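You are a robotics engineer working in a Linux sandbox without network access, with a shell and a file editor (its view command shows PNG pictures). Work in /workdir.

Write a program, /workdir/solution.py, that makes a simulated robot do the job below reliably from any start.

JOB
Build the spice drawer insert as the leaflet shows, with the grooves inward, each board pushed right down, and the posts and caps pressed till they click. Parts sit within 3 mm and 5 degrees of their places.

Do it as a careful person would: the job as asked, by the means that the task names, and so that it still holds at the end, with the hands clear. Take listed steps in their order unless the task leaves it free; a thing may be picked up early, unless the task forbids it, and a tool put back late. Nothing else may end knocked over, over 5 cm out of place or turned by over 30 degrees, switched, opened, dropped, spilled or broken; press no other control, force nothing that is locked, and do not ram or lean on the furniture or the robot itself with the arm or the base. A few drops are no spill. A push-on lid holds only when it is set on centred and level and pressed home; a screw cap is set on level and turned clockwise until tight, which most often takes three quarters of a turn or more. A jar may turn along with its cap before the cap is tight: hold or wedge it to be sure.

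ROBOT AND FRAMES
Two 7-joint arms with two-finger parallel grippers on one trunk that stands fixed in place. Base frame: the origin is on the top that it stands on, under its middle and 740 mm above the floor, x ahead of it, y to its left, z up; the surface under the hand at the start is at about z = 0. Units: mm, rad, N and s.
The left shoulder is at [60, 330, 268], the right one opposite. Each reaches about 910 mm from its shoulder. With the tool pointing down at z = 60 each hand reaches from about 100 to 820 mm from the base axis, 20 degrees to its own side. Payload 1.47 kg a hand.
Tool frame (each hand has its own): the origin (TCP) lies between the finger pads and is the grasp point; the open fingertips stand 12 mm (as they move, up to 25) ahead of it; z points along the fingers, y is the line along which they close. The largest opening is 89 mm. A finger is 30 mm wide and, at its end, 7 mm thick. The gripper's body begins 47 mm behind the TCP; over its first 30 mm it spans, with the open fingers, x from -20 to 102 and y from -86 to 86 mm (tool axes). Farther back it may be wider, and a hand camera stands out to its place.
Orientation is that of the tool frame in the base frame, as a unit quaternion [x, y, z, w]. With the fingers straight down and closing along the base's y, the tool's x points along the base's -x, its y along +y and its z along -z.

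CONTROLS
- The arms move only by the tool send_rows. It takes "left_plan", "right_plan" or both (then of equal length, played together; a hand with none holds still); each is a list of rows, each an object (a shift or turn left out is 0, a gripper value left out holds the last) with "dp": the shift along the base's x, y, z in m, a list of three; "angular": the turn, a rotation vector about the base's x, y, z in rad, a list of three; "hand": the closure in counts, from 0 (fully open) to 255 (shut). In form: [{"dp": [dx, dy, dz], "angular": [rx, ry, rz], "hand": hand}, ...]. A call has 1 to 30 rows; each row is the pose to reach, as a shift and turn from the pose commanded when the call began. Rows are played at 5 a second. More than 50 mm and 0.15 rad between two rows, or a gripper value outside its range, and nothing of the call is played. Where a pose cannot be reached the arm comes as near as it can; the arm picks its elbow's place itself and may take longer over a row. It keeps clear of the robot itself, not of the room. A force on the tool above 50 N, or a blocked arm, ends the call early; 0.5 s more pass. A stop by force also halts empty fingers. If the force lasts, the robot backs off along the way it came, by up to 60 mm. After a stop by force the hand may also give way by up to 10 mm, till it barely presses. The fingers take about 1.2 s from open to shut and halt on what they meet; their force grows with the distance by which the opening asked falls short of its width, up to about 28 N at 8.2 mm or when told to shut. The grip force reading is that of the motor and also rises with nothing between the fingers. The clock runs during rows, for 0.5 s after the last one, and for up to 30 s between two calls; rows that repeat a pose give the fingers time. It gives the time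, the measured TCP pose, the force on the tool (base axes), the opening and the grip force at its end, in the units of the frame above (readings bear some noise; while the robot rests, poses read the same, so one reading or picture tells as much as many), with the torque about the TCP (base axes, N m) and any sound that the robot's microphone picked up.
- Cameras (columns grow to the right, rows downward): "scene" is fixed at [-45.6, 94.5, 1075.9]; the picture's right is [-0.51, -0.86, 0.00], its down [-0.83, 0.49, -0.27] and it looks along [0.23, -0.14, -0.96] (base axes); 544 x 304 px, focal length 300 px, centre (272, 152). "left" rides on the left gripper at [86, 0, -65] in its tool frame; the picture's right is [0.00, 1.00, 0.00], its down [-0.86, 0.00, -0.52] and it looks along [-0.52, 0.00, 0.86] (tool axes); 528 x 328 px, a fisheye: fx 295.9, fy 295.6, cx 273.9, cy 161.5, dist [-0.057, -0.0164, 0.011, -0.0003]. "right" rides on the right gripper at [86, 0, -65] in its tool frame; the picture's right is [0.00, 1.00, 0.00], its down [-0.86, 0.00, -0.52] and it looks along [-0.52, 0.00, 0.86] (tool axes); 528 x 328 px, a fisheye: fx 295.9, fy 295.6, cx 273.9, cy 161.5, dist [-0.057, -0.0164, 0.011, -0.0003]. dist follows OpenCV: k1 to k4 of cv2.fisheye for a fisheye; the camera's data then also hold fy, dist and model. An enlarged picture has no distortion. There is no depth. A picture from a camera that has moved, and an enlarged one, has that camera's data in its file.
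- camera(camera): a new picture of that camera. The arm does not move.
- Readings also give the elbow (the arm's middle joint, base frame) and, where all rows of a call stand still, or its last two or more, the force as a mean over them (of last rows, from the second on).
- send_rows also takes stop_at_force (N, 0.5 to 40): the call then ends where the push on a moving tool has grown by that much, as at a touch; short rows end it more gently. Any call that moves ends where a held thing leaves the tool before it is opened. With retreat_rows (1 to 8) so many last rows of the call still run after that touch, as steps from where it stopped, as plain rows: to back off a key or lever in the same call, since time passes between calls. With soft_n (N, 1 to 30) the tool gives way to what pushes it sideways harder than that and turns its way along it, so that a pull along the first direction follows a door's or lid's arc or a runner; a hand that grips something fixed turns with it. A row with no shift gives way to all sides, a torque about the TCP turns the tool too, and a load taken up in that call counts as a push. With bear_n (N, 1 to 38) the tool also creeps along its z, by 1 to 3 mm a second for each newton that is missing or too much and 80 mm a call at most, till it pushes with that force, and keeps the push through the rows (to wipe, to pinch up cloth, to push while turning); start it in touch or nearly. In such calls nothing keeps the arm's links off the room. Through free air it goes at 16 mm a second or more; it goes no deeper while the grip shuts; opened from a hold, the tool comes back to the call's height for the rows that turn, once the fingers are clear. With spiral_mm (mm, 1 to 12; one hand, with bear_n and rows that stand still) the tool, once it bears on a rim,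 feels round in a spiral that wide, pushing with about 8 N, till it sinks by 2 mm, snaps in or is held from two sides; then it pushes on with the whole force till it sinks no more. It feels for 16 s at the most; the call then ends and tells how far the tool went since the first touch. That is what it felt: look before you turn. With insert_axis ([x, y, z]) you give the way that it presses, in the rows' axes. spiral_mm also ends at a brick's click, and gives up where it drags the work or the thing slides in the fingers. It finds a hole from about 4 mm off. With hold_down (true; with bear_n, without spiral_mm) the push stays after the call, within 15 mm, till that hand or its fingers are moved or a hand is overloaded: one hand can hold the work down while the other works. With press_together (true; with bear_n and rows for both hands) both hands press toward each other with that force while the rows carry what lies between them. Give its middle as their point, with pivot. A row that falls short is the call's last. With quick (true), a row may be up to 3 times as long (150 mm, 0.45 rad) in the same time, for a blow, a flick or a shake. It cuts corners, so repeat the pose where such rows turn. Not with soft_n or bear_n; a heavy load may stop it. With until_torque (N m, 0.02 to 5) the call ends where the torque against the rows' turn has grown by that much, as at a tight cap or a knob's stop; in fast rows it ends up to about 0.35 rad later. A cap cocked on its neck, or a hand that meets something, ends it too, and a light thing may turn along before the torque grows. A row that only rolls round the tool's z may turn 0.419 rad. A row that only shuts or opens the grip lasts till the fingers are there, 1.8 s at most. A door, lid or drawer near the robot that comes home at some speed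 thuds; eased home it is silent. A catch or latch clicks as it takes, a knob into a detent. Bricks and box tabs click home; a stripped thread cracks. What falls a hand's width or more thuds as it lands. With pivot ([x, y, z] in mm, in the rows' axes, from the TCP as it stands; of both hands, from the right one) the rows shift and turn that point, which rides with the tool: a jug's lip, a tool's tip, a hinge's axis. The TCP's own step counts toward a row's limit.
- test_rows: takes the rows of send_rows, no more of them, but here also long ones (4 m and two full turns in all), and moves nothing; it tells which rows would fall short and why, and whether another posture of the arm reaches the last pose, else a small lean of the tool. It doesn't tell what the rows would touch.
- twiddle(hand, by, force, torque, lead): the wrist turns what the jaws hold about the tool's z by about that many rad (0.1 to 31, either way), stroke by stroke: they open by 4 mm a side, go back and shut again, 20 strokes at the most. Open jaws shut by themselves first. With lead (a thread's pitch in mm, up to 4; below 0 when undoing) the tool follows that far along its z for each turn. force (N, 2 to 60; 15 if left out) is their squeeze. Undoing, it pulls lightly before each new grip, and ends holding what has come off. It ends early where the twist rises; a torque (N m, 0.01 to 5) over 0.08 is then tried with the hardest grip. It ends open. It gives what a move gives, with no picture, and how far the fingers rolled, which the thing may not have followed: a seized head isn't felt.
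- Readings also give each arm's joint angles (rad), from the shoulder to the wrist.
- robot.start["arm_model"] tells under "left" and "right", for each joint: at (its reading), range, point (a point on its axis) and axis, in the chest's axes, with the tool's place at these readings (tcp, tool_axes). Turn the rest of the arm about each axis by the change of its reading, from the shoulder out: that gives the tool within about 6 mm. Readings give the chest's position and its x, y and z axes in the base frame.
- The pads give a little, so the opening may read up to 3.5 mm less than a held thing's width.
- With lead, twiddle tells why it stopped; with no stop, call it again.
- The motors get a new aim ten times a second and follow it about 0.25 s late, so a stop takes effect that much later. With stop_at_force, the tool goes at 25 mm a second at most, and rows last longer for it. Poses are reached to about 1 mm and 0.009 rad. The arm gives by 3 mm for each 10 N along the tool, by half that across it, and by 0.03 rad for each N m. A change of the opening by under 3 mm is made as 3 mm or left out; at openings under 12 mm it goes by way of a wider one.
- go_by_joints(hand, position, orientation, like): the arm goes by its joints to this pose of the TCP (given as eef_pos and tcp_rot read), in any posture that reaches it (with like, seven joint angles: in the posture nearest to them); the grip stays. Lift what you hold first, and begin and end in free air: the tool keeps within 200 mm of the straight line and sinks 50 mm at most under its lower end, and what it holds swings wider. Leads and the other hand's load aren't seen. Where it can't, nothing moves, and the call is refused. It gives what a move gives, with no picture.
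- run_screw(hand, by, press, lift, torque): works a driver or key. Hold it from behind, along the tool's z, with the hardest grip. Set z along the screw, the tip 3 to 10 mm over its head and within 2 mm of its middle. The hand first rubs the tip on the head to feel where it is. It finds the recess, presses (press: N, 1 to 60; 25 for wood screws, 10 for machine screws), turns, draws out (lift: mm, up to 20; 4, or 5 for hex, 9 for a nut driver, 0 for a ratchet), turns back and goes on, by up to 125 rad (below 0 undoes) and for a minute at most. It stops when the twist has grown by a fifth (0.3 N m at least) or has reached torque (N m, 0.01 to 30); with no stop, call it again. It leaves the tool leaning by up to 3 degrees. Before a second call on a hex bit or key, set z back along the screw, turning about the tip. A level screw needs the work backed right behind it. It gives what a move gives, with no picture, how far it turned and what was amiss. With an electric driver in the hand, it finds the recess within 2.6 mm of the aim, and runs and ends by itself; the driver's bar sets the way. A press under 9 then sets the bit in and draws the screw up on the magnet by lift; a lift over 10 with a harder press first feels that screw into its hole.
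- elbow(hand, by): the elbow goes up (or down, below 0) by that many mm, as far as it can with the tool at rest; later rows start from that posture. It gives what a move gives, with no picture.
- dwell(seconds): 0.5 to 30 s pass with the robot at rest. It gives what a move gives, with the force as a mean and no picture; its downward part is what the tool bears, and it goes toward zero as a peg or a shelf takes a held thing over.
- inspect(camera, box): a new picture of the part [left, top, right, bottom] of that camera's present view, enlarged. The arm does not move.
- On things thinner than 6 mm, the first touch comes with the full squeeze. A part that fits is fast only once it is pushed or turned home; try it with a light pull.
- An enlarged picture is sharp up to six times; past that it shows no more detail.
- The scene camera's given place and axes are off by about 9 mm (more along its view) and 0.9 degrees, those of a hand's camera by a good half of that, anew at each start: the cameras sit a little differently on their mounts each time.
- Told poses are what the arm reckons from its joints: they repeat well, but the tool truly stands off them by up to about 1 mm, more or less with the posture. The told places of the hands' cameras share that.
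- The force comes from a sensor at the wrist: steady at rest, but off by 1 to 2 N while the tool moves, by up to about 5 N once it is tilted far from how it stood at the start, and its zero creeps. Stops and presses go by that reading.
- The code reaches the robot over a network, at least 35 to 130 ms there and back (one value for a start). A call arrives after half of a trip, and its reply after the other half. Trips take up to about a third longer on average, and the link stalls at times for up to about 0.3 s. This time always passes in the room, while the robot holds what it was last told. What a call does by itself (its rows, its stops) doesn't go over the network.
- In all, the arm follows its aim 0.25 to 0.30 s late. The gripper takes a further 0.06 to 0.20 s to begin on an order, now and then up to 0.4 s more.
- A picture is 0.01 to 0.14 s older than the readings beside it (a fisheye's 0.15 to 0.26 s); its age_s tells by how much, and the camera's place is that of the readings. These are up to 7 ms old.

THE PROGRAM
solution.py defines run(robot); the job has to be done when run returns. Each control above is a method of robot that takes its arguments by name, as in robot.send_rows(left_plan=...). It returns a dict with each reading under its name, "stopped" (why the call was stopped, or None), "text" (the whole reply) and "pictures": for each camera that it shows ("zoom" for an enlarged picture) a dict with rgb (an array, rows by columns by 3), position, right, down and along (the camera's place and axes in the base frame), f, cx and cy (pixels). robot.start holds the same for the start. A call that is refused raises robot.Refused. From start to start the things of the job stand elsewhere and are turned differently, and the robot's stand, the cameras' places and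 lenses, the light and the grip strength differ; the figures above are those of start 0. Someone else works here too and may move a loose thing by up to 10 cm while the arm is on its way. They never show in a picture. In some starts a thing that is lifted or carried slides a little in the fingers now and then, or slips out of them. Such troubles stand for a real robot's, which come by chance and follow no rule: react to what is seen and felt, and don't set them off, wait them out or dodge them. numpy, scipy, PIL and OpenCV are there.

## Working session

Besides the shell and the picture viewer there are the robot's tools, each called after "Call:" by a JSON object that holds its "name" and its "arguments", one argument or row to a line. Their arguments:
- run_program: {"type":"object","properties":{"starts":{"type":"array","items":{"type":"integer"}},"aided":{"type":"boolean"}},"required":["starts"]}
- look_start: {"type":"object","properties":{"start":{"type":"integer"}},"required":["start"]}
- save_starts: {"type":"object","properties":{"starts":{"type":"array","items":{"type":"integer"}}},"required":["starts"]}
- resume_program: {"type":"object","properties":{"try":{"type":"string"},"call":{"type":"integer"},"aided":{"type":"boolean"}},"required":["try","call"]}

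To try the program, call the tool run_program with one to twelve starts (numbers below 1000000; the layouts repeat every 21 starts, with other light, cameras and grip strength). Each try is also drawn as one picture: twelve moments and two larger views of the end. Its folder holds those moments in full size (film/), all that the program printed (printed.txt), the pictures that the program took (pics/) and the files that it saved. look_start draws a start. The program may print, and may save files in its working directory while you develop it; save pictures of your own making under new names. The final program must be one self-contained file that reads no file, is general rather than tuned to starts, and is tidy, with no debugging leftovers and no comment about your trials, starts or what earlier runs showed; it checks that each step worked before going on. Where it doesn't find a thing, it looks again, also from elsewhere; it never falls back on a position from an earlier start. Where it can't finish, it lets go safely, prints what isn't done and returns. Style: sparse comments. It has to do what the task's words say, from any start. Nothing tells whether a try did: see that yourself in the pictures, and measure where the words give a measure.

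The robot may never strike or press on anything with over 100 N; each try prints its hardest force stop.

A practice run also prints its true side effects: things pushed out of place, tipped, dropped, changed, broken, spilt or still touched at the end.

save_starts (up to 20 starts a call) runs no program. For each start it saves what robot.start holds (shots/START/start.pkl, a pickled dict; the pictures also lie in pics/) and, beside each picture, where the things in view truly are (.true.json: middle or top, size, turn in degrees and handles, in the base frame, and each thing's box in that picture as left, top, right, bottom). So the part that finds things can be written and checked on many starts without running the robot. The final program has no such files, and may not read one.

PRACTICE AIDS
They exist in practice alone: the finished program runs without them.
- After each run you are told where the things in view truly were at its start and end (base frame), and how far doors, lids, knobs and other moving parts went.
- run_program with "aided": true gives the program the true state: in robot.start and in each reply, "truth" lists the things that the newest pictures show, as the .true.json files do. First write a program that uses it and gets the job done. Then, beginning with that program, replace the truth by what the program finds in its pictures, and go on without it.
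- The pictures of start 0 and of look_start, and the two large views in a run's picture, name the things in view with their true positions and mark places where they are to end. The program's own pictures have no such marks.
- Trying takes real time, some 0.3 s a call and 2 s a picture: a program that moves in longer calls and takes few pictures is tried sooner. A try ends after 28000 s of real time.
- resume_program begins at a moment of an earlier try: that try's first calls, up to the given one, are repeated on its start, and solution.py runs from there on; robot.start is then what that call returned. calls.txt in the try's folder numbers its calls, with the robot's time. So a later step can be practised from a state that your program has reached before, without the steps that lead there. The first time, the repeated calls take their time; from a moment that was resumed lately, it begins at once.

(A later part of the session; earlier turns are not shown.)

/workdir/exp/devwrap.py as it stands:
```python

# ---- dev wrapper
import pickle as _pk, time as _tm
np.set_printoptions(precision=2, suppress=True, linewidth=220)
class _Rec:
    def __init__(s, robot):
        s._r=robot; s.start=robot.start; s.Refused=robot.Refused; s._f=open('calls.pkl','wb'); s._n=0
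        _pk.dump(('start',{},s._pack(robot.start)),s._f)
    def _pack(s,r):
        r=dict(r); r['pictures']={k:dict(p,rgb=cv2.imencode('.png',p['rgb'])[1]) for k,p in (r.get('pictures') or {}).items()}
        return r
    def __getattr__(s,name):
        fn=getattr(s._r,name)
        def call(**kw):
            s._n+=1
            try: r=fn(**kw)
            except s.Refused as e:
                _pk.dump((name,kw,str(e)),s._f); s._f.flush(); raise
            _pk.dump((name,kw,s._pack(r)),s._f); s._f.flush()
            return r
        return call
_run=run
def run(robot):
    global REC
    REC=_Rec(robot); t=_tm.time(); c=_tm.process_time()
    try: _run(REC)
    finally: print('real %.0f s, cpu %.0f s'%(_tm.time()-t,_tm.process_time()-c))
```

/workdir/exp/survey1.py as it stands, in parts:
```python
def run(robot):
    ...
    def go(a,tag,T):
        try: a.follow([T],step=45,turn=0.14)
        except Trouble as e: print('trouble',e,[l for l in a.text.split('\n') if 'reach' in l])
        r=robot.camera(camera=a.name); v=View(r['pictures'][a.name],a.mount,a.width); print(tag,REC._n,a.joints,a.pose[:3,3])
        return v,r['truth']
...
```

Call:
{"name": "run_program", "arguments": {
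  "starts": [0,1,2,3,4,5,6,7,8,9],
  "aided": true
}}

```text
start 0: the program ran to its end; ended at 48 s after 38 calls; force stops 0; side effects: none; picture: runs/012_start0/film.png
truly, at the start (base frame, mm): insert base middle [328.0, -197.0, 6.0], turned -93.0 degrees; long side middle [310.0, 55.0, 28.0], turned 0.0 degrees; short side middle [275.0, -380.0, 28.0], turned 0.0 degrees; long divider middle [310.0, 125.0, 25.0], turned 0.0 degrees; long side middle [310.0, 20.0, 28.0], turned 0.0 degrees; short side middle [275.0, -415.0, 28.0], turned -180.0 degrees; long divider middle [310.0, 90.0, 25.0], turned 0.0 degrees; short divider middle [275.0, -450.0, 25.0], turned 0.0 degrees; short divider middle [275.0, -485.0, 25.0], turned 0.0 degrees; short divider middle [275.0, -520.0, 25.0], turned 0.0 degrees; corner post middle [59.0, 183.0, 11.0], turned 180.0 degrees; post cap middle [190.0, -614.0, 8.0], turned 159.0 degrees; corner post middle [190.0, 273.0, 11.0], turned -7.0 degrees; post cap middle [262.0, -566.0, 8.0], turned -88.0 degrees; corner post middle [320.0, 190.0, 39.0], turned -90.0 degrees; post cap middle [316.0, -585.0, 8.0], turned -41.0 degrees
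truly, at the end (base frame, mm): insert base middle [328.0, -197.0, 6.0], turned -93.0 degrees; long side middle [310.0, 55.0, 28.0], turned 0.0 degrees; short side middle [275.0, -380.0, 28.0], turned 0.0 degrees; long divider middle [310.0, 125.0, 25.0], turned 0.0 degrees; long side middle [310.0, 20.0, 28.0], turned 0.0 degrees; short side middle [275.0, -415.0, 28.0], turned -180.0 degrees; long divider middle [310.0, 90.0, 25.0], turned 0.0 degrees; short divider middle [275.0, -450.0, 25.0], turned 0.0 degrees; short divider middle [275.0, -485.0, 25.0], turned 0.0 degrees; short divider middle [275.0, -520.0, 25.0], turned 0.0 degrees; corner post middle [59.0, 183.0, 11.0], turned 180.0 degrees; post cap middle [190.0, -614.0, 8.0], turned 159.0 degrees; corner post middle [190.0, 273.0, 11.0], turned -7.0 degrees; post cap middle [262.0, -566.0, 8.0], turned -88.0 degrees; corner post middle [320.0, 190.0, 39.0], turned -90.0 degrees; post cap middle [316.0, -585.0, 8.0], turned -41.0 degrees
True [ 0.02 -0.71 -0.02  2.29 -0.01  1.55 -1.56]
True [ 0.02 -0.7  -0.02  2.29 -0.01  1.55 -1.56]
Rcal0 6 [ 0.13 -0.8  -0.07  2.42  0.36  1.49 -1.51] [ 309.6 -228.6  348.3]
Rcal1 8 [ 0.48 -0.23 -0.21  2.17  0.15  1.53 -2.63] [ 364.  -206.2  259.1]
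Rcal2 10 [ 0.3  -0.55  0.24  2.43  0.16  1.24 -1.12] [ 328.1 -143.   266.5]
Rcal3 12 [ 0.05 -1.25  0.39  2.86  0.42  1.14 -0.12] [ 292.1 -207.5  259.4]
Rcal4 14 [ 0.33 -0.97 -0.54  2.77  0.16  1.18 -1.47] [ 313.3 -283.6  245.8]
Rlong 16 [ 0.76 -0.31  0.03  2.33  0.4   0.86 -1.01] [336.7  23.7 276. ]
Rshort 18 [ 0.33 -0.73 -0.93  2.33 -0.18  1.49 -1.94] [ 300.6 -495.2  256.7]
Rcap0 20 [ 0.85 -0.39 -1.57  1.79  0.01  1.5  -1.92] [ 384.1 -631.4  306.2]
Rcap1 22 [-0.52 -0.97 -0.85  2.32 -0.26  1.53 -1.45] [  87.8 -614.9  306. ]
Lpost0 27 [ 0.14 -0.33 -0.13  2.14  0.38  1.34 -1.65] [440.5 243.  325.6]
Lpost1 30 [ 0.21 -1.22 -0.04  2.62  0.39  1.8  -1.65] [164.1 210.8 325.2]
Lcal0 34 [ 0.63  0.26  0.69  1.75 -0.54  1.09  1.35] [ 300.1 -192.8  260.6]
Lcal1 36 [ 0.7  -0.21  0.19  2.39  0.78  0.59 -1.25] [327.3 -80.9 245. ]
Lcal2 38 [ 0.8   0.6   0.2   1.17  0.21  1.53 -2.02] [ 356.8 -191.5  250.5]
real 48 s, cpu 0 s

start 1: the program ran to its end; ended at 47 s after 37 calls; force stops 0; side effects: none; picture: runs/012_start1/film.png
truly, at the start (base frame, mm): insert base middle [375.0, -179.0, 6.0], turned -81.0 degrees; long side middle [360.0, 55.0, 28.0], turned 0.0 degrees; short side middle [325.0, -380.0, 28.0], turned 0.0 degrees; long divider middle [360.0, 125.0, 25.0], turned 0.0 degrees; long side middle [360.0, 20.0, 28.0], turned 0.0 degrees; short side middle [325.0, -415.0, 28.0], turned -180.0 degrees; long divider middle [360.0, 90.0, 25.0], turned 0.0 degrees; short divider middle [325.0, -450.0, 25.0], turned 0.0 degrees; short divider middle [325.0, -485.0, 25.0], turned 0.0 degrees; short divider middle [325.0, -520.0, 25.0], turned 0.0 degrees; corner post middle [200.0, 238.0, 11.0], turned 173.0 degrees; post cap middle [305.0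, -577.0, 8.0], turned 36.0 degrees; corner post middle [304.0, 312.0, 11.0], turned 80.0 degrees; post cap middle [227.0, -694.0, 8.0], turned 43.0 degrees; corner post middle [399.0, 252.0, 11.0], turned -155.0 degrees; post cap middle [533.0, -611.0, 8.0], turned -35.0 degrees
truly, at the end (base frame, mm): insert base middle [375.0, -179.0, 6.0], turned -81.0 degrees; long side middle [360.0, 55.0, 28.0], turned 0.0 degrees; short side middle [325.0, -380.0, 28.0], turned 0.0 degrees; long divider middle [360.0, 125.0, 25.0], turned 0.0 degrees; long side middle [360.0, 20.0, 28.0], turned 0.0 degrees; short side middle [325.0, -415.0, 28.0], turned -180.0 degrees; long divider middle [360.0, 90.0, 25.0], turned 0.0 degrees; short divider middle [325.0, -450.0, 25.0], turned 0.0 degrees; short divider middle [325.0, -485.0, 25.0], turned 0.0 degrees; short divider middle [325.0, -520.0, 25.0], turned 0.0 degrees; corner post middle [200.0, 238.0, 11.0], turned 173.0 degrees; post cap middle [305.0, -577.0, 8.0], turned 36.0 degrees; corner post middle [304.0, 312.0, 11.0], turned 80.0 degrees; post cap middle [227.0, -694.0, 8.0], turned 43.0 degrees; corner post middle [399.0, 252.0, 11.0], turned -155.0 degrees; post cap middle [533.0, -611.0, 8.0], turned -35.0 degrees
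True [ 0.02 -0.7  -0.01  2.29 -0.01  1.55 -1.56]
True [ 0.02 -0.7  -0.01  2.29 -0.01  1.55 -1.56]
Rcal0 6 [ 0.13 -0.79 -0.07  2.41  0.36  1.5  -1.52] [ 310.8 -229.2  348.1]
Rcal1 8 [ 0.44 -0.05 -0.17  1.99  0.18  1.54 -2.65] [ 411.5 -188.2  259.8]
Rcal2 10 [ 0.39 -0.36  0.15  2.29  0.09  1.19 -1.07] [ 375.8 -125.2  266.4]
Rcal3 12 [ 0.12 -0.96  0.35  2.77  0.3   0.93 -0.02] [ 339.5 -189.5  259.7]
Rcal4 14 [ 0.49 -0.79 -0.59  2.68  0.2   1.04 -1.46] [ 360.3 -265.7  246.3]
Rlong 16 [ 0.84 -0.31 -0.04  2.33  0.37  0.85 -0.98] [335.9  23.3 275.9]
Rshort 18 [ 0.4  -0.79 -0.96  2.33 -0.24  1.5  -1.87] [ 301.3 -495.4  256.1]
Rcap0 20 [ 0.86 -0.51 -1.51  1.78 -0.1   1.51 -1.82] [ 385.3 -631.5  306.4]
Rcap1 22 [-0.47 -1.02 -0.87  2.32 -0.29  1.55 -1.41] [  87.3 -614.3  305.8]
Lpost0 26 [ 0.14 -0.33 -0.14  2.14  0.38  1.35 -1.65] [440.5 245.  326.4]
Lpost1 30 [ 0.2  -1.23 -0.04  2.62  0.39  1.8  -1.65] [164.8 212.  324.4]
Lcal0 33 [-0.86 -0.96  1.51  1.72  0.83  1.21  0.4 ] [ 347.3 -174.6  261. ]
Lcal1 35 [-0.35 -0.29  1.04  2.29  1.03  0.84 -1.51] [373.7 -62.2 244.6]
Lcal2 37 [ 0.38  0.85  0.94  1.02 -0.31  1.63 -1.83] [ 403.7 -173.2  250.6]
real 53 s, cpu 0 s

start 2: the program ran to its end; ended at 46 s after 38 calls; force stops 0; side effects: none; picture: runs/012_start2/film.png
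truly, at the start (base frame, mm): insert base middle [277.0, -169.0, 6.0], turned -99.0 degrees; long side middle [310.0, 55.0, 28.0], turned 0.0 degrees; short side middle [275.0, -380.0, 28.0], turned 0.0 degrees; long divider middle [310.0, 125.0, 25.0], turned 0.0 degrees; long side middle [310.0, 20.0, 28.0], turned 0.0 degrees; short side middle [275.0, -415.0, 28.0], turned -180.0 degrees; long divider middle [310.0, 90.0, 25.0], turned 0.0 degrees; short divider middle [275.0, -450.0, 25.0], turned 0.0 degrees; short divider middle [275.0, -485.0, 25.0], turned 0.0 degrees; short divider middle [275.0, -520.0, 25.0], turned 0.0 degrees; corner post middle [200.0, 190.0, 39.0], turned -90.0 degrees; corner post middle [229.0, 276.0, 11.0], turned 129.0 degrees; post cap middle [172.0, -586.0, 8.0], turned 84.0 degrees; corner post middle [460.0, 263.0, 11.0], turned -34.0 degrees; post cap middle [463.0, -539.0, 8.0], turned 101.0 degrees; corner post middle [528.0, 93.0, 11.0], turned 116.0 degrees
truly, at the end (base frame, mm): insert base middle [277.0, -169.0, 6.0], turned -99.0 degrees; long side middle [310.0, 55.0, 28.0], turned 0.0 degrees; short side middle [275.0, -380.0, 28.0], turned 0.0 degrees; long divider middle [310.0, 125.0, 25.0], turned 0.0 degrees; long side middle [310.0, 20.0, 28.0], turned 0.0 degrees; short side middle [275.0, -415.0, 28.0], turned -180.0 degrees; long divider middle [310.0, 90.0, 25.0], turned 0.0 degrees; short divider middle [275.0, -450.0, 25.0], turned 0.0 degrees; short divider middle [275.0, -485.0, 25.0], turned 0.0 degrees; short divider middle [275.0, -520.0, 25.0], turned 0.0 degrees; corner post middle [200.0, 190.0, 39.0], turned -90.0 degrees; post cap middle [103.0, -533.0, 8.0], turned 144.0 degrees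; corner post middle [229.0, 276.0, 11.0], turned 129.0 degrees; post cap middle [172.0, -586.0, 8.0], turned 84.0 degrees; corner post middle [460.0, 263.0, 11.0], turned -34.0 degrees; post cap middle [463.0, -539.0, 8.0], turned 101.0 degrees
True [ 0.02 -0.7  -0.02  2.29 -0.01  1.56 -1.56]
True [ 0.03 -0.7  -0.02  2.29 -0.01  1.55 -1.55]
Rcal0 6 [ 0.14 -0.8  -0.08  2.41  0.36  1.49 -1.51] [ 310.2 -228.   348.2]
Rcal1 8 [ 0.51 -0.37 -0.13  2.3   0.19  1.52 -2.53] [ 312.4 -177.8  259.6]
Rcal2 10 [ 0.29 -0.67  0.37  2.48  0.27  1.29 -1.05] [ 277.1 -114.7  266.3]
Rcal3 12 [ 0.1  -1.46  0.51  2.86  0.52  1.33 -0.02] [ 241.4 -179.   259.3]
Rcal4 14 [ 0.31 -1.25 -0.46  2.9   0.13  1.28 -1.31] [ 262.7 -255.6  246.3]
Rlong 16 [ 0.8  -0.32 -0.    2.33  0.38  0.85 -0.99] [335.5  23.1 276.5]
Rshort 18 [ 0.36 -0.76 -0.94  2.33 -0.21  1.49 -1.92] [ 300.5 -495.6  256.5]
Rcap0 20 [ 0.86 -0.44 -1.55  1.78 -0.04  1.51 -1.86] [ 385.3 -631.6  306.6]
Rcap1 22 [-0.48 -0.98 -0.86  2.31 -0.27  1.54 -1.43] [  89.2 -616.5  306.2]
Lpost0 27 [ 0.14 -0.34 -0.13  2.15  0.38  1.33 -1.65] [440.6 243.2 325.2]
Lpost1 30 [ 0.21 -1.23 -0.03  2.62  0.39  1.8  -1.64] [165.  210.9 325.1]
Lcal0 34 [ 0.69  0.09  0.66  1.92 -0.44  1.05  1.38] [ 249.  -165.2  259.9]
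Lcal1 36 [ 1.23 -0.42 -0.25  2.6   0.51  0.49 -1.  ] [276.6 -52.6 245.3]
Lcal2 38 [ 1.25  0.4  -0.36  1.48  0.44  1.47 -2.15] [ 306.6 -163.4  251. ]
real 51 s, cpu 0 s

start 3: the program ran to its end; ended at 46 s after 38 calls; force stops 0; side effects: none; picture: runs/012_start3/film.png
truly, at the start (base frame, mm): insert base middle [275.0, -188.0, 6.0], turned -83.0 degrees; long side middle [310.0, 55.0, 28.0], turned 0.0 degrees; short side middle [275.0, -380.0, 28.0], turned 0.0 degrees; long divider middle [310.0, 125.0, 25.0], turned 0.0 degrees; long side middle [310.0, 20.0, 28.0], turned 0.0 degrees; short side middle [275.0, -415.0, 28.0], turned -180.0 degrees; long divider middle [310.0, 90.0, 25.0], turned 0.0 degrees; short divider middle [275.0, -450.0, 25.0], turned 0.0 degrees; short divider middle [275.0, -485.0, 25.0], turned 0.0 degrees; short divider middle [275.0, -520.0, 25.0], turned 0.0 degrees; corner post middle [93.0, 194.0, 11.0], turned -72.0 degrees; post cap middle [175.0, -584.0, 8.0], turned -77.0 degrees; corner post middle [231.0, 284.0, 11.0], turned 142.0 degrees; post cap middle [94.0, -547.0, 8.0], turned 45.0 degrees; corner post middle [332.0, 321.0, 11.0], turned 14.0 degrees; post cap middle [379.0, -578.0, 8.0], turned -124.0 degrees
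truly, at the end (base frame, mm): insert base middle [275.0, -188.0, 6.0], turned -83.0 degrees; long side middle [310.0, 55.0, 28.0], turned 0.0 degrees; short side middle [275.0, -380.0, 28.0], turned 0.0 degrees; long divider middle [310.0, 125.0, 25.0], turned 0.0 degrees; long side middle [310.0, 20.0, 28.0], turned 0.0 degrees; short side middle [275.0, -415.0, 28.0], turned -180.0 degrees; long divider middle [310.0, 90.0, 25.0], turned 0.0 degrees; short divider middle [275.0, -450.0, 25.0], turned 0.0 degrees; short divider middle [275.0, -485.0, 25.0], turned 0.0 degrees; short divider middle [275.0, -520.0, 25.0], turned 0.0 degrees; corner post middle [93.0, 194.0, 11.0], turned -72.0 degrees; post cap middle [175.0, -584.0, 8.0], turned -77.0 degrees; corner post middle [231.0, 284.0, 11.0], turned 142.0 degrees; post cap middle [94.0, -547.0, 8.0], turned 45.0 degrees; corner post middle [332.0, 321.0, 11.0], turned 14.0 degrees; post cap middle [379.0, -578.0, 8.0], turned -124.0 degrees
truly, parts that move: black screws bin turns from 0 (shut) to 42 (open) degrees: -0 at the start, -0 to -0 on the way, -0 at the end; short screws bin turns from 0 (shut) to 42 (open) degrees: -0 at the start, -0 to -0 on the way, -0 at the end
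True [ 0.03 -0.7  -0.02  2.29 -0.01  1.56 -1.56]
True [ 0.02 -0.7  -0.02  2.29 -0.01  1.55 -1.56]
Rcal0 6 [ 0.14 -0.8  -0.07  2.42  0.36  1.49 -1.51] [ 309.6 -228.8  348.3]
Rcal1 8 [ 0.5  -0.39 -0.16  2.31  0.16  1.53 -2.56] [ 311.3 -196.6  259.2]
Rcal2 10 [ 0.27 -0.72  0.35  2.51  0.26  1.31 -1.09] [ 275.2 -133.6  266.5]
Rcal3 12 [ 0.05 -1.54  0.46  2.89  0.51  1.38 -0.1 ] [ 239.5 -198.2  259.1]
Rcal4 14 [ 0.27 -1.25 -0.51  2.88  0.1   1.32 -1.35] [ 260.5 -274.3  246.7]
Rlong 16 [ 0.79 -0.32  0.01  2.33  0.39  0.85 -1.  ] [335.8  22.8 276.1]
Rshort 18 [ 0.35 -0.75 -0.94  2.34 -0.2   1.49 -1.93] [ 300.  -495.5  255.8]
Rcap0 20 [ 0.87 -0.43 -1.56  1.78 -0.03  1.51 -1.87] [ 385.3 -631.9  307. ]
Rcap1 22 [-0.49 -0.98 -0.86  2.31 -0.27  1.54 -1.43] [  88.6 -615.9  306.4]
Lpost0 27 [ 0.14 -0.34 -0.13  2.15  0.38  1.34 -1.65] [440.8 244.4 325.8]
Lpost1 30 [ 0.21 -1.23 -0.04  2.62  0.39  1.8  -1.64] [164.8 211.5 325.7]
Lcal0 34 [ 0.74  0.16  0.64  1.84 -0.48  1.09  1.41] [ 247.5 -183.8  260.5]
Lcal1 36 [ 1.13 -0.35 -0.12  2.55  0.6   0.49 -1.03] [274.2 -71.7 244.8]
Lcal2 38 [ 1.18  0.45 -0.25  1.4   0.42  1.48 -2.09] [ 304.2 -182.2  251.2]
real 48 s, cpu 0 s

start 4: the program ran to its end; ended at 46 s after 38 calls; force stops 0; side effects: none; picture: runs/012_start4/film.png
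truly, at the start (base frame, mm): insert base middle [290.0, -166.0, 6.0], turned -95.0 degrees; long side middle [310.0, 55.0, 28.0], turned 0.0 degrees; short side middle [275.0, -380.0, 28.0], turned 0.0 degrees; long divider middle [310.0, 125.0, 25.0], turned 0.0 degrees; long side middle [310.0, 20.0, 28.0], turned 0.0 degrees; short side middle [275.0, -415.0, 28.0], turned -180.0 degrees; long divider middle [310.0, 90.0, 25.0], turned 0.0 degrees; short divider middle [275.0, -450.0, 25.0], turned 0.0 degrees; short divider middle [275.0, -485.0, 25.0], turned 0.0 degrees; short divider middle [275.0, -520.0, 25.0], turned 0.0 degrees; corner post middle [18.0, 159.0, 11.0], turned 77.0 degrees; post cap middle [77.0, -614.0, 8.0], turned 42.0 degrees; corner post middle [156.0, 278.0, 11.0], turned -117.0 degrees; post cap middle [157.0, -612.0, 8.0], turned -8.0 degrees; corner post middle [309.0, 255.0, 11.0], turned -97.0 degrees; post cap middle [298.0, -697.0, 8.0], turned 79.0 degrees
truly, at the end (base frame, mm): insert base middle [290.0, -166.0, 6.0], turned -95.0 degrees; long side middle [310.0, 55.0, 28.0], turned 0.0 degrees; short side middle [275.0, -380.0, 28.0], turned 0.0 degrees; long divider middle [310.0, 125.0, 25.0], turned 0.0 degrees; long side middle [310.0, 20.0, 28.0], turned 0.0 degrees; short side middle [275.0, -415.0, 28.0], turned -180.0 degrees; long divider middle [310.0, 90.0, 25.0], turned 0.0 degrees; short divider middle [275.0, -450.0, 25.0], turned 0.0 degrees; short divider middle [275.0, -485.0, 25.0], turned 0.0 degrees; short divider middle [275.0, -520.0, 25.0], turned 0.0 degrees; corner post middle [18.0, 159.0, 11.0], turned 77.0 degrees; post cap middle [77.0, -614.0, 8.0], turned 42.0 degrees; corner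 post middle [156.0, 278.0, 11.0], turned -117.0 degrees; post cap middle [157.0, -612.0, 8.0], turned -8.0 degrees; corner post middle [309.0, 255.0, 11.0], turned -97.0 degrees; post cap middle [298.0, -697.0, 8.0], turned 79.0 degrees
True [ 0.03 -0.71 -0.02  2.29 -0.01  1.55 -1.56]
True [ 0.03 -0.71 -0.02  2.29 -0.01  1.55 -1.56]
Rcal0 6 [ 0.14 -0.79 -0.08  2.41  0.36  1.5  -1.51] [ 310.3 -228.4  347.8]
Rcal1 8 [ 0.5  -0.31 -0.12  2.25  0.19  1.52 -2.54] [ 326.2 -174.6  258.8]
Rcal2 10 [ 0.3  -0.62  0.36  2.45  0.24  1.26 -1.04] [ 291.1 -112.1  266.4]
Rcal3 12 [ 0.11 -1.39  0.5   2.85  0.5   1.26 -0.01] [ 254.6 -176.3  259.5]
Rcal4 14 [ 0.33 -1.18 -0.46  2.88  0.15  1.23 -1.33] [ 275.4 -252.8  246.7]
Rlong 16 [ 0.79 -0.31  0.    2.33  0.39  0.86 -1.  ] [335.7  23.4 276.6]
Rshort 18 [ 0.35 -0.75 -0.94  2.33 -0.2   1.49 -1.92] [ 300.7 -495.7  255.4]
Rcap0 20 [ 0.86 -0.43 -1.55  1.78 -0.03  1.5  -1.87] [ 385.7 -631.2  306.3]
Rcap1 22 [-0.5  -0.98 -0.86  2.31 -0.26  1.54 -1.44] [  88.1 -615.7  306. ]
Lpost0 27 [ 0.14 -0.33 -0.14  2.14  0.38  1.35 -1.65] [440.8 244.3 326.2]
Lpost1 30 [ 0.21 -1.23 -0.04  2.62  0.39  1.8  -1.65] [164.  211.6 325.9]
Lcal0 34 [ 0.71  0.09  0.61  1.93 -0.43  1.03  1.33] [ 262.6 -162.   260.6]
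Lcal1 36 [ 1.2  -0.4  -0.26  2.57  0.52  0.52 -1.04] [289.1 -49.8 245.4]
Lcal2 38 [ 1.26  0.42 -0.4   1.46  0.46  1.49 -2.17] [ 318.8 -159.7  249.9]
real 50 s, cpu 0 s

start 5: the program ran to its end; ended at 47 s after 38 calls; force stops 0; side effects: none; picture: runs/012_start5/film.png
truly, at the start (base frame, mm): insert base middle [309.0, -169.0, 6.0], turned -98.0 degrees; long side middle [310.0, 55.0, 28.0], turned 0.0 degrees; short side middle [275.0, -380.0, 28.0], turned 0.0 degrees; long divider middle [310.0, 125.0, 25.0], turned 0.0 degrees; long side middle [310.0, 20.0, 28.0], turned 0.0 degrees; short side middle [275.0, -415.0, 28.0], turned -180.0 degrees; long divider middle [310.0, 90.0, 25.0], turned 0.0 degrees; short divider middle [275.0, -450.0, 25.0], turned 0.0 degrees; short divider middle [275.0, -485.0, 25.0], turned 0.0 degrees; short divider middle [275.0, -520.0, 25.0], turned 0.0 degrees; corner post middle [145.0, 54.0, 11.0], turned -113.0 degrees; post cap middle [64.0, -638.0, 8.0], turned -94.0 degrees; corner post middle [199.0, 260.0, 11.0], turned -78.0 degrees; post cap middle [171.0, -554.0, 8.0], turned 78.0 degrees; corner post middle [338.0, 267.0, 11.0], turned -98.0 degrees; post cap middle [252.0, -636.0, 8.0], turned -17.0 degrees
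truly, at the end (base frame, mm): insert base middle [309.0, -169.0, 6.0], turned -98.0 degrees; long side middle [310.0, 55.0, 28.0], turned 0.0 degrees; short side middle [275.0, -380.0, 28.0], turned 0.0 degrees; long divider middle [310.0, 125.0, 25.0], turned 0.0 degrees; long side middle [310.0, 20.0, 28.0], turned 0.0 degrees; short side middle [275.0, -415.0, 28.0], turned -180.0 degrees; long divider middle [310.0, 90.0, 25.0], turned 0.0 degrees; short divider middle [275.0, -450.0, 25.0], turned 0.0 degrees; short divider middle [275.0, -485.0, 25.0], turned 0.0 degrees; short divider middle [275.0, -520.0, 25.0], turned 0.0 degrees; corner post middle [145.0, 54.0, 11.0], turned -113.0 degrees; post cap middle [64.0, -638.0, 8.0], turned -94.0 degrees; corner post middle [199.0, 260.0, 11.0], turned -78.0 degrees; post cap middle [171.0, -554.0, 8.0], turned 78.0 degrees; corner post middle [338.0, 267.0, 11.0], turned -98.0 degrees; post cap middle [252.0, -636.0, 8.0], turned -17.0 degrees
True [ 0.02 -0.7  -0.01  2.29 -0.01  1.55 -1.56]
True [ 0.02 -0.71 -0.02  2.3  -0.01  1.55 -1.56]
Rcal0 6 [ 0.13 -0.79 -0.08  2.4   0.36  1.5  -1.52] [ 311.  -229.   349.1]
Rcal1 8 [ 0.5  -0.26 -0.15  2.2   0.18  1.52 -2.56] [ 345.5 -177.4  259.7]
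Rcal2 10 [ 0.31 -0.55  0.31  2.42  0.2   1.25 -1.05] [ 309.3 -114.9  266.9]
Rcal3 12 [ 0.11 -1.29  0.47  2.84  0.46  1.18 -0.02] [ 273.4 -179.1  259.5]
Rcal4 14 [ 0.35 -1.07 -0.47  2.84  0.18  1.18 -1.37] [ 294.8 -255.1  246.6]
Rlong 16 [ 0.78 -0.31  0.02  2.33  0.39  0.86 -0.99] [335.3  24.4 276.3]
Rshort 18 [ 0.35 -0.75 -0.94  2.33 -0.19  1.49 -1.93] [ 300.5 -496.7  256.4]
Rcap0 20 [ 0.86 -0.43 -1.55  1.78 -0.03  1.5  -1.88] [ 386.  -632.1  306.6]
Rcap1 22 [-0.51 -0.98 -0.85  2.32 -0.26  1.53 -1.44] [  88.3 -614.6  305.9]
Lpost0 27 [ 0.14 -0.34 -0.13  2.15  0.38  1.34 -1.65] [440.3 243.7 326.2]
Lpost1 30 [ 0.2  -1.23 -0.04  2.62  0.39  1.8  -1.65] [164.3 211.9 326.1]
Lcal0 34 [ 0.74  0.11  0.55  1.89 -0.44  1.03  1.31] [ 281.5 -164.9  260.9]
Lcal1 36 [ 1.16 -0.34 -0.25  2.52  0.59  0.53 -1.13] [308.4 -52.5 244.9]
Lcal2 38 [ 1.17  0.46 -0.33  1.38  0.45  1.52 -2.18] [ 337.4 -162.9  250.7]
real 50 s, cpu 0 s

start 6: the program ran to its end; ended at 48 s after 38 calls; force stops 0; side effects: none; picture: runs/012_start6/film.png
truly, at the start (base frame, mm): insert base middle [296.0, -187.0, 6.0], turned -95.0 degrees; long side middle [360.0, 55.0, 28.0], turned 0.0 degrees; short side middle [325.0, -380.0, 28.0], turned 0.0 degrees; long divider middle [360.0, 125.0, 25.0], turned 0.0 degrees; long side middle [360.0, 20.0, 28.0], turned 0.0 degrees; short side middle [325.0, -415.0, 28.0], turned -180.0 degrees; long divider middle [360.0, 90.0, 25.0], turned 0.0 degrees; short divider middle [325.0, -450.0, 25.0], turned 0.0 degrees; short divider middle [325.0, -485.0, 25.0], turned 0.0 degrees; short divider middle [325.0, -520.0, 25.0], turned 0.0 degrees; corner post middle [155.0, 180.0, 11.0], turned -33.0 degrees; post cap middle [129.0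, -649.0, 8.0], turned -48.0 degrees; corner post middle [211.0, 285.0, 11.0], turned 31.0 degrees; post cap middle [208.0, -595.0, 8.0], turned 101.0 degrees; corner post middle [314.0, 271.0, 11.0], turned 67.0 degrees; post cap middle [464.0, -565.0, 8.0], turned -118.0 degrees
truly, at the end (base frame, mm): insert base middle [296.0, -187.0, 6.0], turned -95.0 degrees; long side middle [360.0, 55.0, 28.0], turned 0.0 degrees; short side middle [325.0, -380.0, 28.0], turned 0.0 degrees; long divider middle [360.0, 125.0, 25.0], turned 0.0 degrees; long side middle [360.0, 20.0, 28.0], turned 0.0 degrees; short side middle [325.0, -415.0, 28.0], turned -180.0 degrees; long divider middle [360.0, 90.0, 25.0], turned 0.0 degrees; short divider middle [325.0, -450.0, 25.0], turned 0.0 degrees; short divider middle [325.0, -485.0, 25.0], turned 0.0 degrees; short divider middle [325.0, -520.0, 25.0], turned 0.0 degrees; corner post middle [155.0, 180.0, 11.0], turned -33.0 degrees; post cap middle [129.0, -649.0, 8.0], turned -48.0 degrees; corner post middle [211.0, 285.0, 11.0], turned 31.0 degrees; post cap middle [208.0, -595.0, 8.0], turned 101.0 degrees; corner post middle [314.0, 271.0, 11.0], turned 67.0 degrees; post cap middle [464.0, -565.0, 8.0], turned -118.0 degrees
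True [ 0.02 -0.71 -0.02  2.3  -0.01  1.55 -1.56]
True [ 0.03 -0.7  -0.02  2.29 -0.01  1.56 -1.56]
Rcal0 6 [ 0.13 -0.8  -0.07  2.41  0.36  1.49 -1.5 ] [ 309.5 -228.1  348.2]
Rcal1 8 [ 0.48 -0.32 -0.17  2.25  0.16  1.53 -2.58] [ 332.  -196.3  258.4]
Rcal2 10 [ 0.28 -0.65  0.32  2.48  0.23  1.27 -1.09] [ 296.  -132.4  266.5]
Rcal3 12 [ 0.06 -1.41  0.44  2.87  0.47  1.27 -0.09] [ 260.5 -197.4  260.2]
Rcal4 14 [ 0.3  -1.14 -0.51  2.85  0.13  1.25 -1.39] [ 281.1 -273.5  246.9]
Rlong 16 [ 0.78 -0.32  0.01  2.33  0.39  0.85 -0.99] [335.5  23.1 276.1]
Rshort 18 [ 0.35 -0.75 -0.94  2.33 -0.19  1.48 -1.92] [ 301.  -495.8  256. ]
Rcap0 20 [ 0.86 -0.4  -1.57  1.78 -0.01  1.51 -1.9 ] [ 385.4 -631.3  306.3]
Rcap1 22 [-0.5  -0.97 -0.86  2.32 -0.26  1.53 -1.45] [  88.3 -616.1  306. ]
Lpost0 27 [ 0.14 -0.33 -0.14  2.14  0.38  1.35 -1.65] [440.3 244.7 326.2]
Lpost1 30 [ 0.2  -1.23 -0.04  2.62  0.39  1.8  -1.65] [164.  211.7 326.3]
Lcal0 34 [ 0.77  0.17  0.56  1.83 -0.47  1.07  1.35] [ 268.2 -182.6  260.5]
Lcal1 36 [ 1.12 -0.31 -0.16  2.5   0.62  0.52 -1.1 ] [294.6 -70.4 244.6]
Lcal2 38 [ 1.08  0.48 -0.16  1.33  0.39  1.5  -2.09] [ 325.2 -181.9  251.8]
real 51 s, cpu 0 s

start 7: the program ran to its end; ended at 47 s after 38 calls; force stops 0; side effects: none; picture: runs/012_start7/film.png
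truly, at the start (base frame, mm): insert base middle [276.0, -190.0, 6.0], turned -4.0 degrees; long side middle [310.0, 55.0, 28.0], turned 0.0 degrees; short side middle [275.0, -380.0, 28.0], turned 0.0 degrees; long divider middle [310.0, 125.0, 25.0], turned 0.0 degrees; long side middle [310.0, 20.0, 28.0], turned 0.0 degrees; short side middle [275.0, -415.0, 28.0], turned -180.0 degrees; long divider middle [310.0, 90.0, 25.0], turned 0.0 degrees; short divider middle [275.0, -450.0, 25.0], turned 0.0 degrees; short divider middle [275.0, -485.0, 25.0], turned 0.0 degrees; short divider middle [275.0, -520.0, 25.0], turned 0.0 degrees; corner post middle [7.0, 148.0, 11.0], turned -108.0 degrees; post cap middle [265.0, -690.0, 8.0], turned -65.0 degrees; corner post middle [198.0, 312.0, 11.0], turned -141.0 degrees; post cap middle [179.0, -569.0, 8.0], turned -78.0 degrees; corner post middle [318.0, 322.0, 11.0], turned -166.0 degrees; post cap middle [270.0, -570.0, 8.0], turned -166.0 degrees
truly, at the end (base frame, mm): insert base middle [276.0, -190.0, 6.0], turned -4.0 degrees; long side middle [310.0, 55.0, 28.0], turned 0.0 degrees; short side middle [275.0, -380.0, 28.0], turned 0.0 degrees; long divider middle [310.0, 125.0, 25.0], turned 0.0 degrees; long side middle [310.0, 20.0, 28.0], turned 0.0 degrees; short side middle [275.0, -415.0, 28.0], turned -180.0 degrees; long divider middle [310.0, 90.0, 25.0], turned 0.0 degrees; short divider middle [275.0, -450.0, 25.0], turned 0.0 degrees; short divider middle [275.0, -485.0, 25.0], turned 0.0 degrees; short divider middle [275.0, -520.0, 25.0], turned 0.0 degrees; corner post middle [7.0, 148.0, 11.0], turned -108.0 degrees; post cap middle [265.0, -690.0, 8.0], turned -65.0 degrees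; corner post middle [198.0, 312.0, 11.0], turned -141.0 degrees; post cap middle [179.0, -569.0, 8.0], turned -78.0 degrees; corner post middle [318.0, 322.0, 11.0], turned -166.0 degrees; post cap middle [270.0, -570.0, 8.0], turned -166.0 degrees
True [ 0.02 -0.71 -0.02  2.29 -0.01  1.55 -1.56]
True [ 0.02 -0.71 -0.01  2.29 -0.01  1.55 -1.55]
Rcal0 6 [ 0.14 -0.8  -0.08  2.41  0.36  1.49 -1.52] [ 310.7 -228.9  348.2]
Rcal1 8 [ 0.49 -0.39 -0.16  2.31  0.15  1.54 -2.56] [ 312.1 -199.   259.6]
Rcal2 10 [ 0.26 -0.72  0.35  2.51  0.26  1.31 -1.11] [ 276.7 -136.4  266.5]
Rcal3 12 [ 0.05 -1.53  0.45  2.89  0.5   1.38 -0.1 ] [ 240.6 -200.7  259.5]
Rcal4 14 [ 0.28 -1.25 -0.53  2.88  0.09  1.32 -1.36] [ 261.7 -276.6  246.3]
Rlong 16 [ 0.8  -0.31 -0.01  2.33  0.38  0.85 -0.99] [335.6  23.5 276.3]
Rshort 18 [ 0.36 -0.76 -0.95  2.33 -0.2   1.49 -1.91] [ 301.4 -495.4  256.4]
Rcap0 20 [ 0.85 -0.42 -1.55  1.79 -0.03  1.5  -1.88] [ 385.4 -631.2  306. ]
Rcap1 22 [-0.49 -0.98 -0.86  2.32 -0.27  1.53 -1.44] [  88.2 -616.3  305.7]
Lpost0 27 [ 0.14 -0.34 -0.13  2.15  0.38  1.34 -1.65] [440.1 244.2 326.2]
Lpost1 30 [ 0.21 -1.22 -0.04  2.62  0.39  1.8  -1.65] [164.7 212.1 325.5]
Lcal0 34 [ 0.75  0.17  0.63  1.83 -0.48  1.09  1.41] [ 248.3 -186.1  261.4]
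Lcal1 36 [ 1.13 -0.34 -0.12  2.54  0.61  0.49 -1.05] [275.3 -73.4 244.4]
Lcal2 38 [ 1.18  0.45 -0.24  1.4   0.42  1.48 -2.1 ] [ 305.7 -184.1  250.2]
real 51 s, cpu 0 s

start 8: the program ran to its end; ended at 44 s after 37 calls; force stops 0; side effects: none; picture: runs/012_start8/film.png
truly, at the start (base frame, mm): insert base middle [250.0, -188.0, 6.0], turned -93.0 degrees; long side middle [310.0, 55.0, 28.0], turned 0.0 degrees; short side middle [275.0, -380.0, 28.0], turned 0.0 degrees; long divider middle [310.0, 125.0, 25.0], turned 0.0 degrees; long side middle [310.0, 20.0, 28.0], turned 0.0 degrees; short side middle [275.0, -415.0, 28.0], turned -180.0 degrees; long divider middle [310.0, 90.0, 25.0], turned 0.0 degrees; short divider middle [275.0, -450.0, 25.0], turned 0.0 degrees; short divider middle [275.0, -485.0, 25.0], turned 0.0 degrees; short divider middle [275.0, -520.0, 25.0], turned 0.0 degrees; corner post middle [200.0, 190.0, 39.0], turned -90.0 degrees; post cap middle [237.0, -642.0, 8.0], turned -116.0 degrees; corner post middle [219.0, 272.0, 11.0], turned -13.0 degrees; post cap middle [361.0, -646.0, 8.0], turned 80.0 degrees; corner post middle [322.0, 245.0, 11.0], turned -6.0 degrees; post cap middle [404.0, -567.0, 8.0], turned -125.0 degrees
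truly, at the end (base frame, mm): insert base middle [250.0, -188.0, 6.0], turned -93.0 degrees; long side middle [310.0, 55.0, 28.0], turned 0.0 degrees; short side middle [275.0, -380.0, 28.0], turned 0.0 degrees; long divider middle [310.0, 125.0, 25.0], turned 0.0 degrees; long side middle [310.0, 20.0, 28.0], turned 0.0 degrees; short side middle [275.0, -415.0, 28.0], turned -180.0 degrees; long divider middle [310.0, 90.0, 25.0], turned 0.0 degrees; short divider middle [275.0, -450.0, 25.0], turned 0.0 degrees; short divider middle [275.0, -485.0, 25.0], turned 0.0 degrees; short divider middle [275.0, -520.0, 25.0], turned 0.0 degrees; corner post middle [200.0, 190.0, 39.0], turned -90.0 degrees; post cap middle [237.0, -642.0, 8.0], turned -116.0 degrees; corner post middle [219.0, 272.0, 11.0], turned -13.0 degrees; post cap middle [361.0, -646.0, 8.0], turned 80.0 degrees; corner post middle [322.0, 245.0, 11.0], turned -6.0 degrees; post cap middle [404.0, -567.0, 8.0], turned -125.0 degrees
True [ 0.03 -0.71 -0.02  2.29 -0.01  1.55 -1.56]
True [ 0.02 -0.7  -0.01  2.29 -0.01  1.55 -1.55]
Rcal0 6 [ 0.13 -0.8  -0.08  2.41  0.36  1.5  -1.51] [ 310.1 -229.3  348.5]
Rcal1 8 [ 0.51 -0.48 -0.15  2.38  0.16  1.54 -2.52] [ 286.  -196.9  259. ]
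Rcal2 10 [ 0.27 -0.81  0.38  2.55  0.31  1.36 -1.1 ] [ 251.4 -134.6  266.6]
Rcal3 12 [ 0.06 -1.67  0.47  2.89  0.52  1.51 -0.08] [ 214.6 -198.3  259.4]
Rcal4 14 [ 0.28 -1.42 -0.54  2.92  0.03  1.42 -1.27] [ 235.1 -274.7  245.8]
Rlong 16 [ 0.86 -0.31 -0.06  2.33  0.36  0.84 -0.97] [335.7  25.  275.9]
Rshort 18 [ 0.4  -0.8  -0.97  2.33 -0.24  1.5  -1.88] [ 299.7 -497.1  256.1]
Rcap0 20 [ 0.88 -0.5  -1.52  1.78 -0.1   1.51 -1.81] [ 386.  -631.9  306.3]
Rcap1 22 [-0.46 -1.02 -0.87  2.32 -0.29  1.55 -1.4 ] [  88.1 -615.   305.8]
Lpost0 26 [ 0.14 -0.33 -0.14  2.15  0.38  1.34 -1.65] [440.7 244.  325.9]
Lpost1 29 [ 0.21 -1.23 -0.04  2.62  0.39  1.8  -1.65] [164.7 210.9 325. ]
Lcal0 33 [ 0.7   0.15  0.73  1.86 -0.48  1.1   1.46] [ 221.9 -184.1  260.6]
Lcal1 35 [ 1.19 -0.41 -0.13  2.6   0.55  0.46 -0.94] [249.  -71.3 244.9]
Lcal2 37 [ 1.28  0.39 -0.31  1.48  0.44  1.44 -2.08] [ 279.  -182.8  251.6]
real 48 s, cpu 0 s

start 9: the program ran to its end; ended at 48 s after 38 calls; force stops 0; side effects: none; picture: runs/012_start9/film.png
truly, at the start (base frame, mm): insert base middle [316.0, -186.0, 6.0], turned 105.0 degrees; long side middle [310.0, 55.0, 28.0], turned 0.0 degrees; short side middle [275.0, -380.0, 28.0], turned 0.0 degrees; long divider middle [310.0, 125.0, 25.0], turned 0.0 degrees; long side middle [310.0, 20.0, 28.0], turned 0.0 degrees; short side middle [275.0, -415.0, 28.0], turned -180.0 degrees; long divider middle [310.0, 90.0, 25.0], turned 0.0 degrees; short divider middle [275.0, -450.0, 25.0], turned 0.0 degrees; short divider middle [275.0, -485.0, 25.0], turned 0.0 degrees; short divider middle [275.0, -520.0, 25.0], turned 0.0 degrees; corner post middle [71.0, 114.0, 11.0], turned -120.0 degrees; post cap middle [290.0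, -656.0, 8.0], turned -126.0 degrees; corner post middle [140.0, 248.0, 11.0], turned 32.0 degrees; post cap middle [125.0, -465.0, 8.0], turned -124.0 degrees; corner post middle [268.0, 271.0, 11.0], turned 175.0 degrees; post cap middle [401.0, -490.0, 8.0], turned -79.0 degrees
truly, at the end (base frame, mm): insert base middle [316.0, -186.0, 6.0], turned 105.0 degrees; long side middle [310.0, 55.0, 28.0], turned 0.0 degrees; short side middle [275.0, -380.0, 28.0], turned 0.0 degrees; long divider middle [310.0, 125.0, 25.0], turned 0.0 degrees; long side middle [310.0, 20.0, 28.0], turned 0.0 degrees; short side middle [275.0, -415.0, 28.0], turned -180.0 degrees; long divider middle [310.0, 90.0, 25.0], turned 0.0 degrees; short divider middle [275.0, -450.0, 25.0], turned 0.0 degrees; short divider middle [275.0, -485.0, 25.0], turned 0.0 degrees; short divider middle [275.0, -520.0, 25.0], turned 0.0 degrees; corner post middle [71.0, 114.0, 11.0], turned -120.0 degrees; post cap middle [290.0, -656.0, 8.0], turned -126.0 degrees; corner post middle [140.0, 248.0, 11.0], turned 32.0 degrees; post cap middle [125.0, -465.0, 8.0], turned -124.0 degrees; corner post middle [268.0, 271.0, 11.0], turned 175.0 degrees; post cap middle [401.0, -490.0, 8.0], turned -79.0 degrees
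True [ 0.03 -0.7  -0.02  2.29 -0.01  1.55 -1.56]
True [ 0.03 -0.7  -0.02  2.29 -0.01  1.55 -1.55]
Rcal0 6 [ 0.14 -0.8  -0.08  2.41  0.36  1.49 -1.52] [ 310.6 -229.1  348.2]
Rcal1 8 [ 0.47 -0.25 -0.17  2.19  0.17  1.53 -2.6 ] [ 352.1 -194.8  259.4]
Rcal2 10 [ 0.31 -0.57  0.27  2.43  0.18  1.25 -1.09] [ 316.8 -132.5  266.5]
Rcal3 12 [ 0.07 -1.3   0.43  2.85  0.45  1.18 -0.09] [ 280.4 -196.1  259.5]
Rcal4 14 [ 0.34 -1.04 -0.52  2.81  0.15  1.19 -1.42] [ 301.4 -273.3  246. ]
Rlong 16 [ 0.78 -0.32  0.01  2.33  0.39  0.85 -1.  ] [335.6  22.5 276.2]
Rshort 18 [ 0.35 -0.74 -0.95  2.33 -0.19  1.49 -1.93] [ 299.8 -498.3  256.2]
Rcap0 20 [ 0.85 -0.39 -1.56  1.79 -0.01  1.5  -1.9 ] [ 384.9 -631.   306.2]
Rcap1 22 [-0.5  -0.97 -0.85  2.32 -0.26  1.53 -1.44] [  89.1 -615.4  306. ]
Lpost0 27 [ 0.14 -0.34 -0.13  2.15  0.38  1.33 -1.64] [439.6 243.8 326.2]
Lpost1 29 [ 0.2  -1.23 -0.04  2.62  0.39  1.8  -1.64] [164.9 211.8 326.6]
Lcal0 34 [ 0.81  0.17  0.48  1.81 -0.45  1.06  1.31] [ 287.2 -180.8  262.1]
Lcal1 36 [ 1.03 -0.27 -0.12  2.46  0.67  0.55 -1.18] [314.7 -68.6 245.2]
Lcal2 38 [ 1.05  0.53 -0.17  1.27  0.39  1.53 -2.12] [ 345.2 -180.3  251.2]
real 53 s, cpu 0 s
```

```bash
cd /workdir && sed -i "s/print(tag,REC._n,a.joints,a.pose\[:3,3\])/pass/; s/print(a.jump(\(.*\)),a.joints)/a.jump(\1)/" exp/survey1.py && cat src/a_core.py src/b_arm.py exp/survey1.py exp/devwrap.py > solution.py && grep -n "jump\|pass" exp/survey1.py
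```

```text
8:        a.jump(frame((330,330*a.side,350),wrist(90*a.side)),[0,-.4,0,2.0,0,1.5,-1.57])
12:        r=robot.camera(camera=a.name); v=View(r['pictures'][a.name],a.mount,a.width); pass
```

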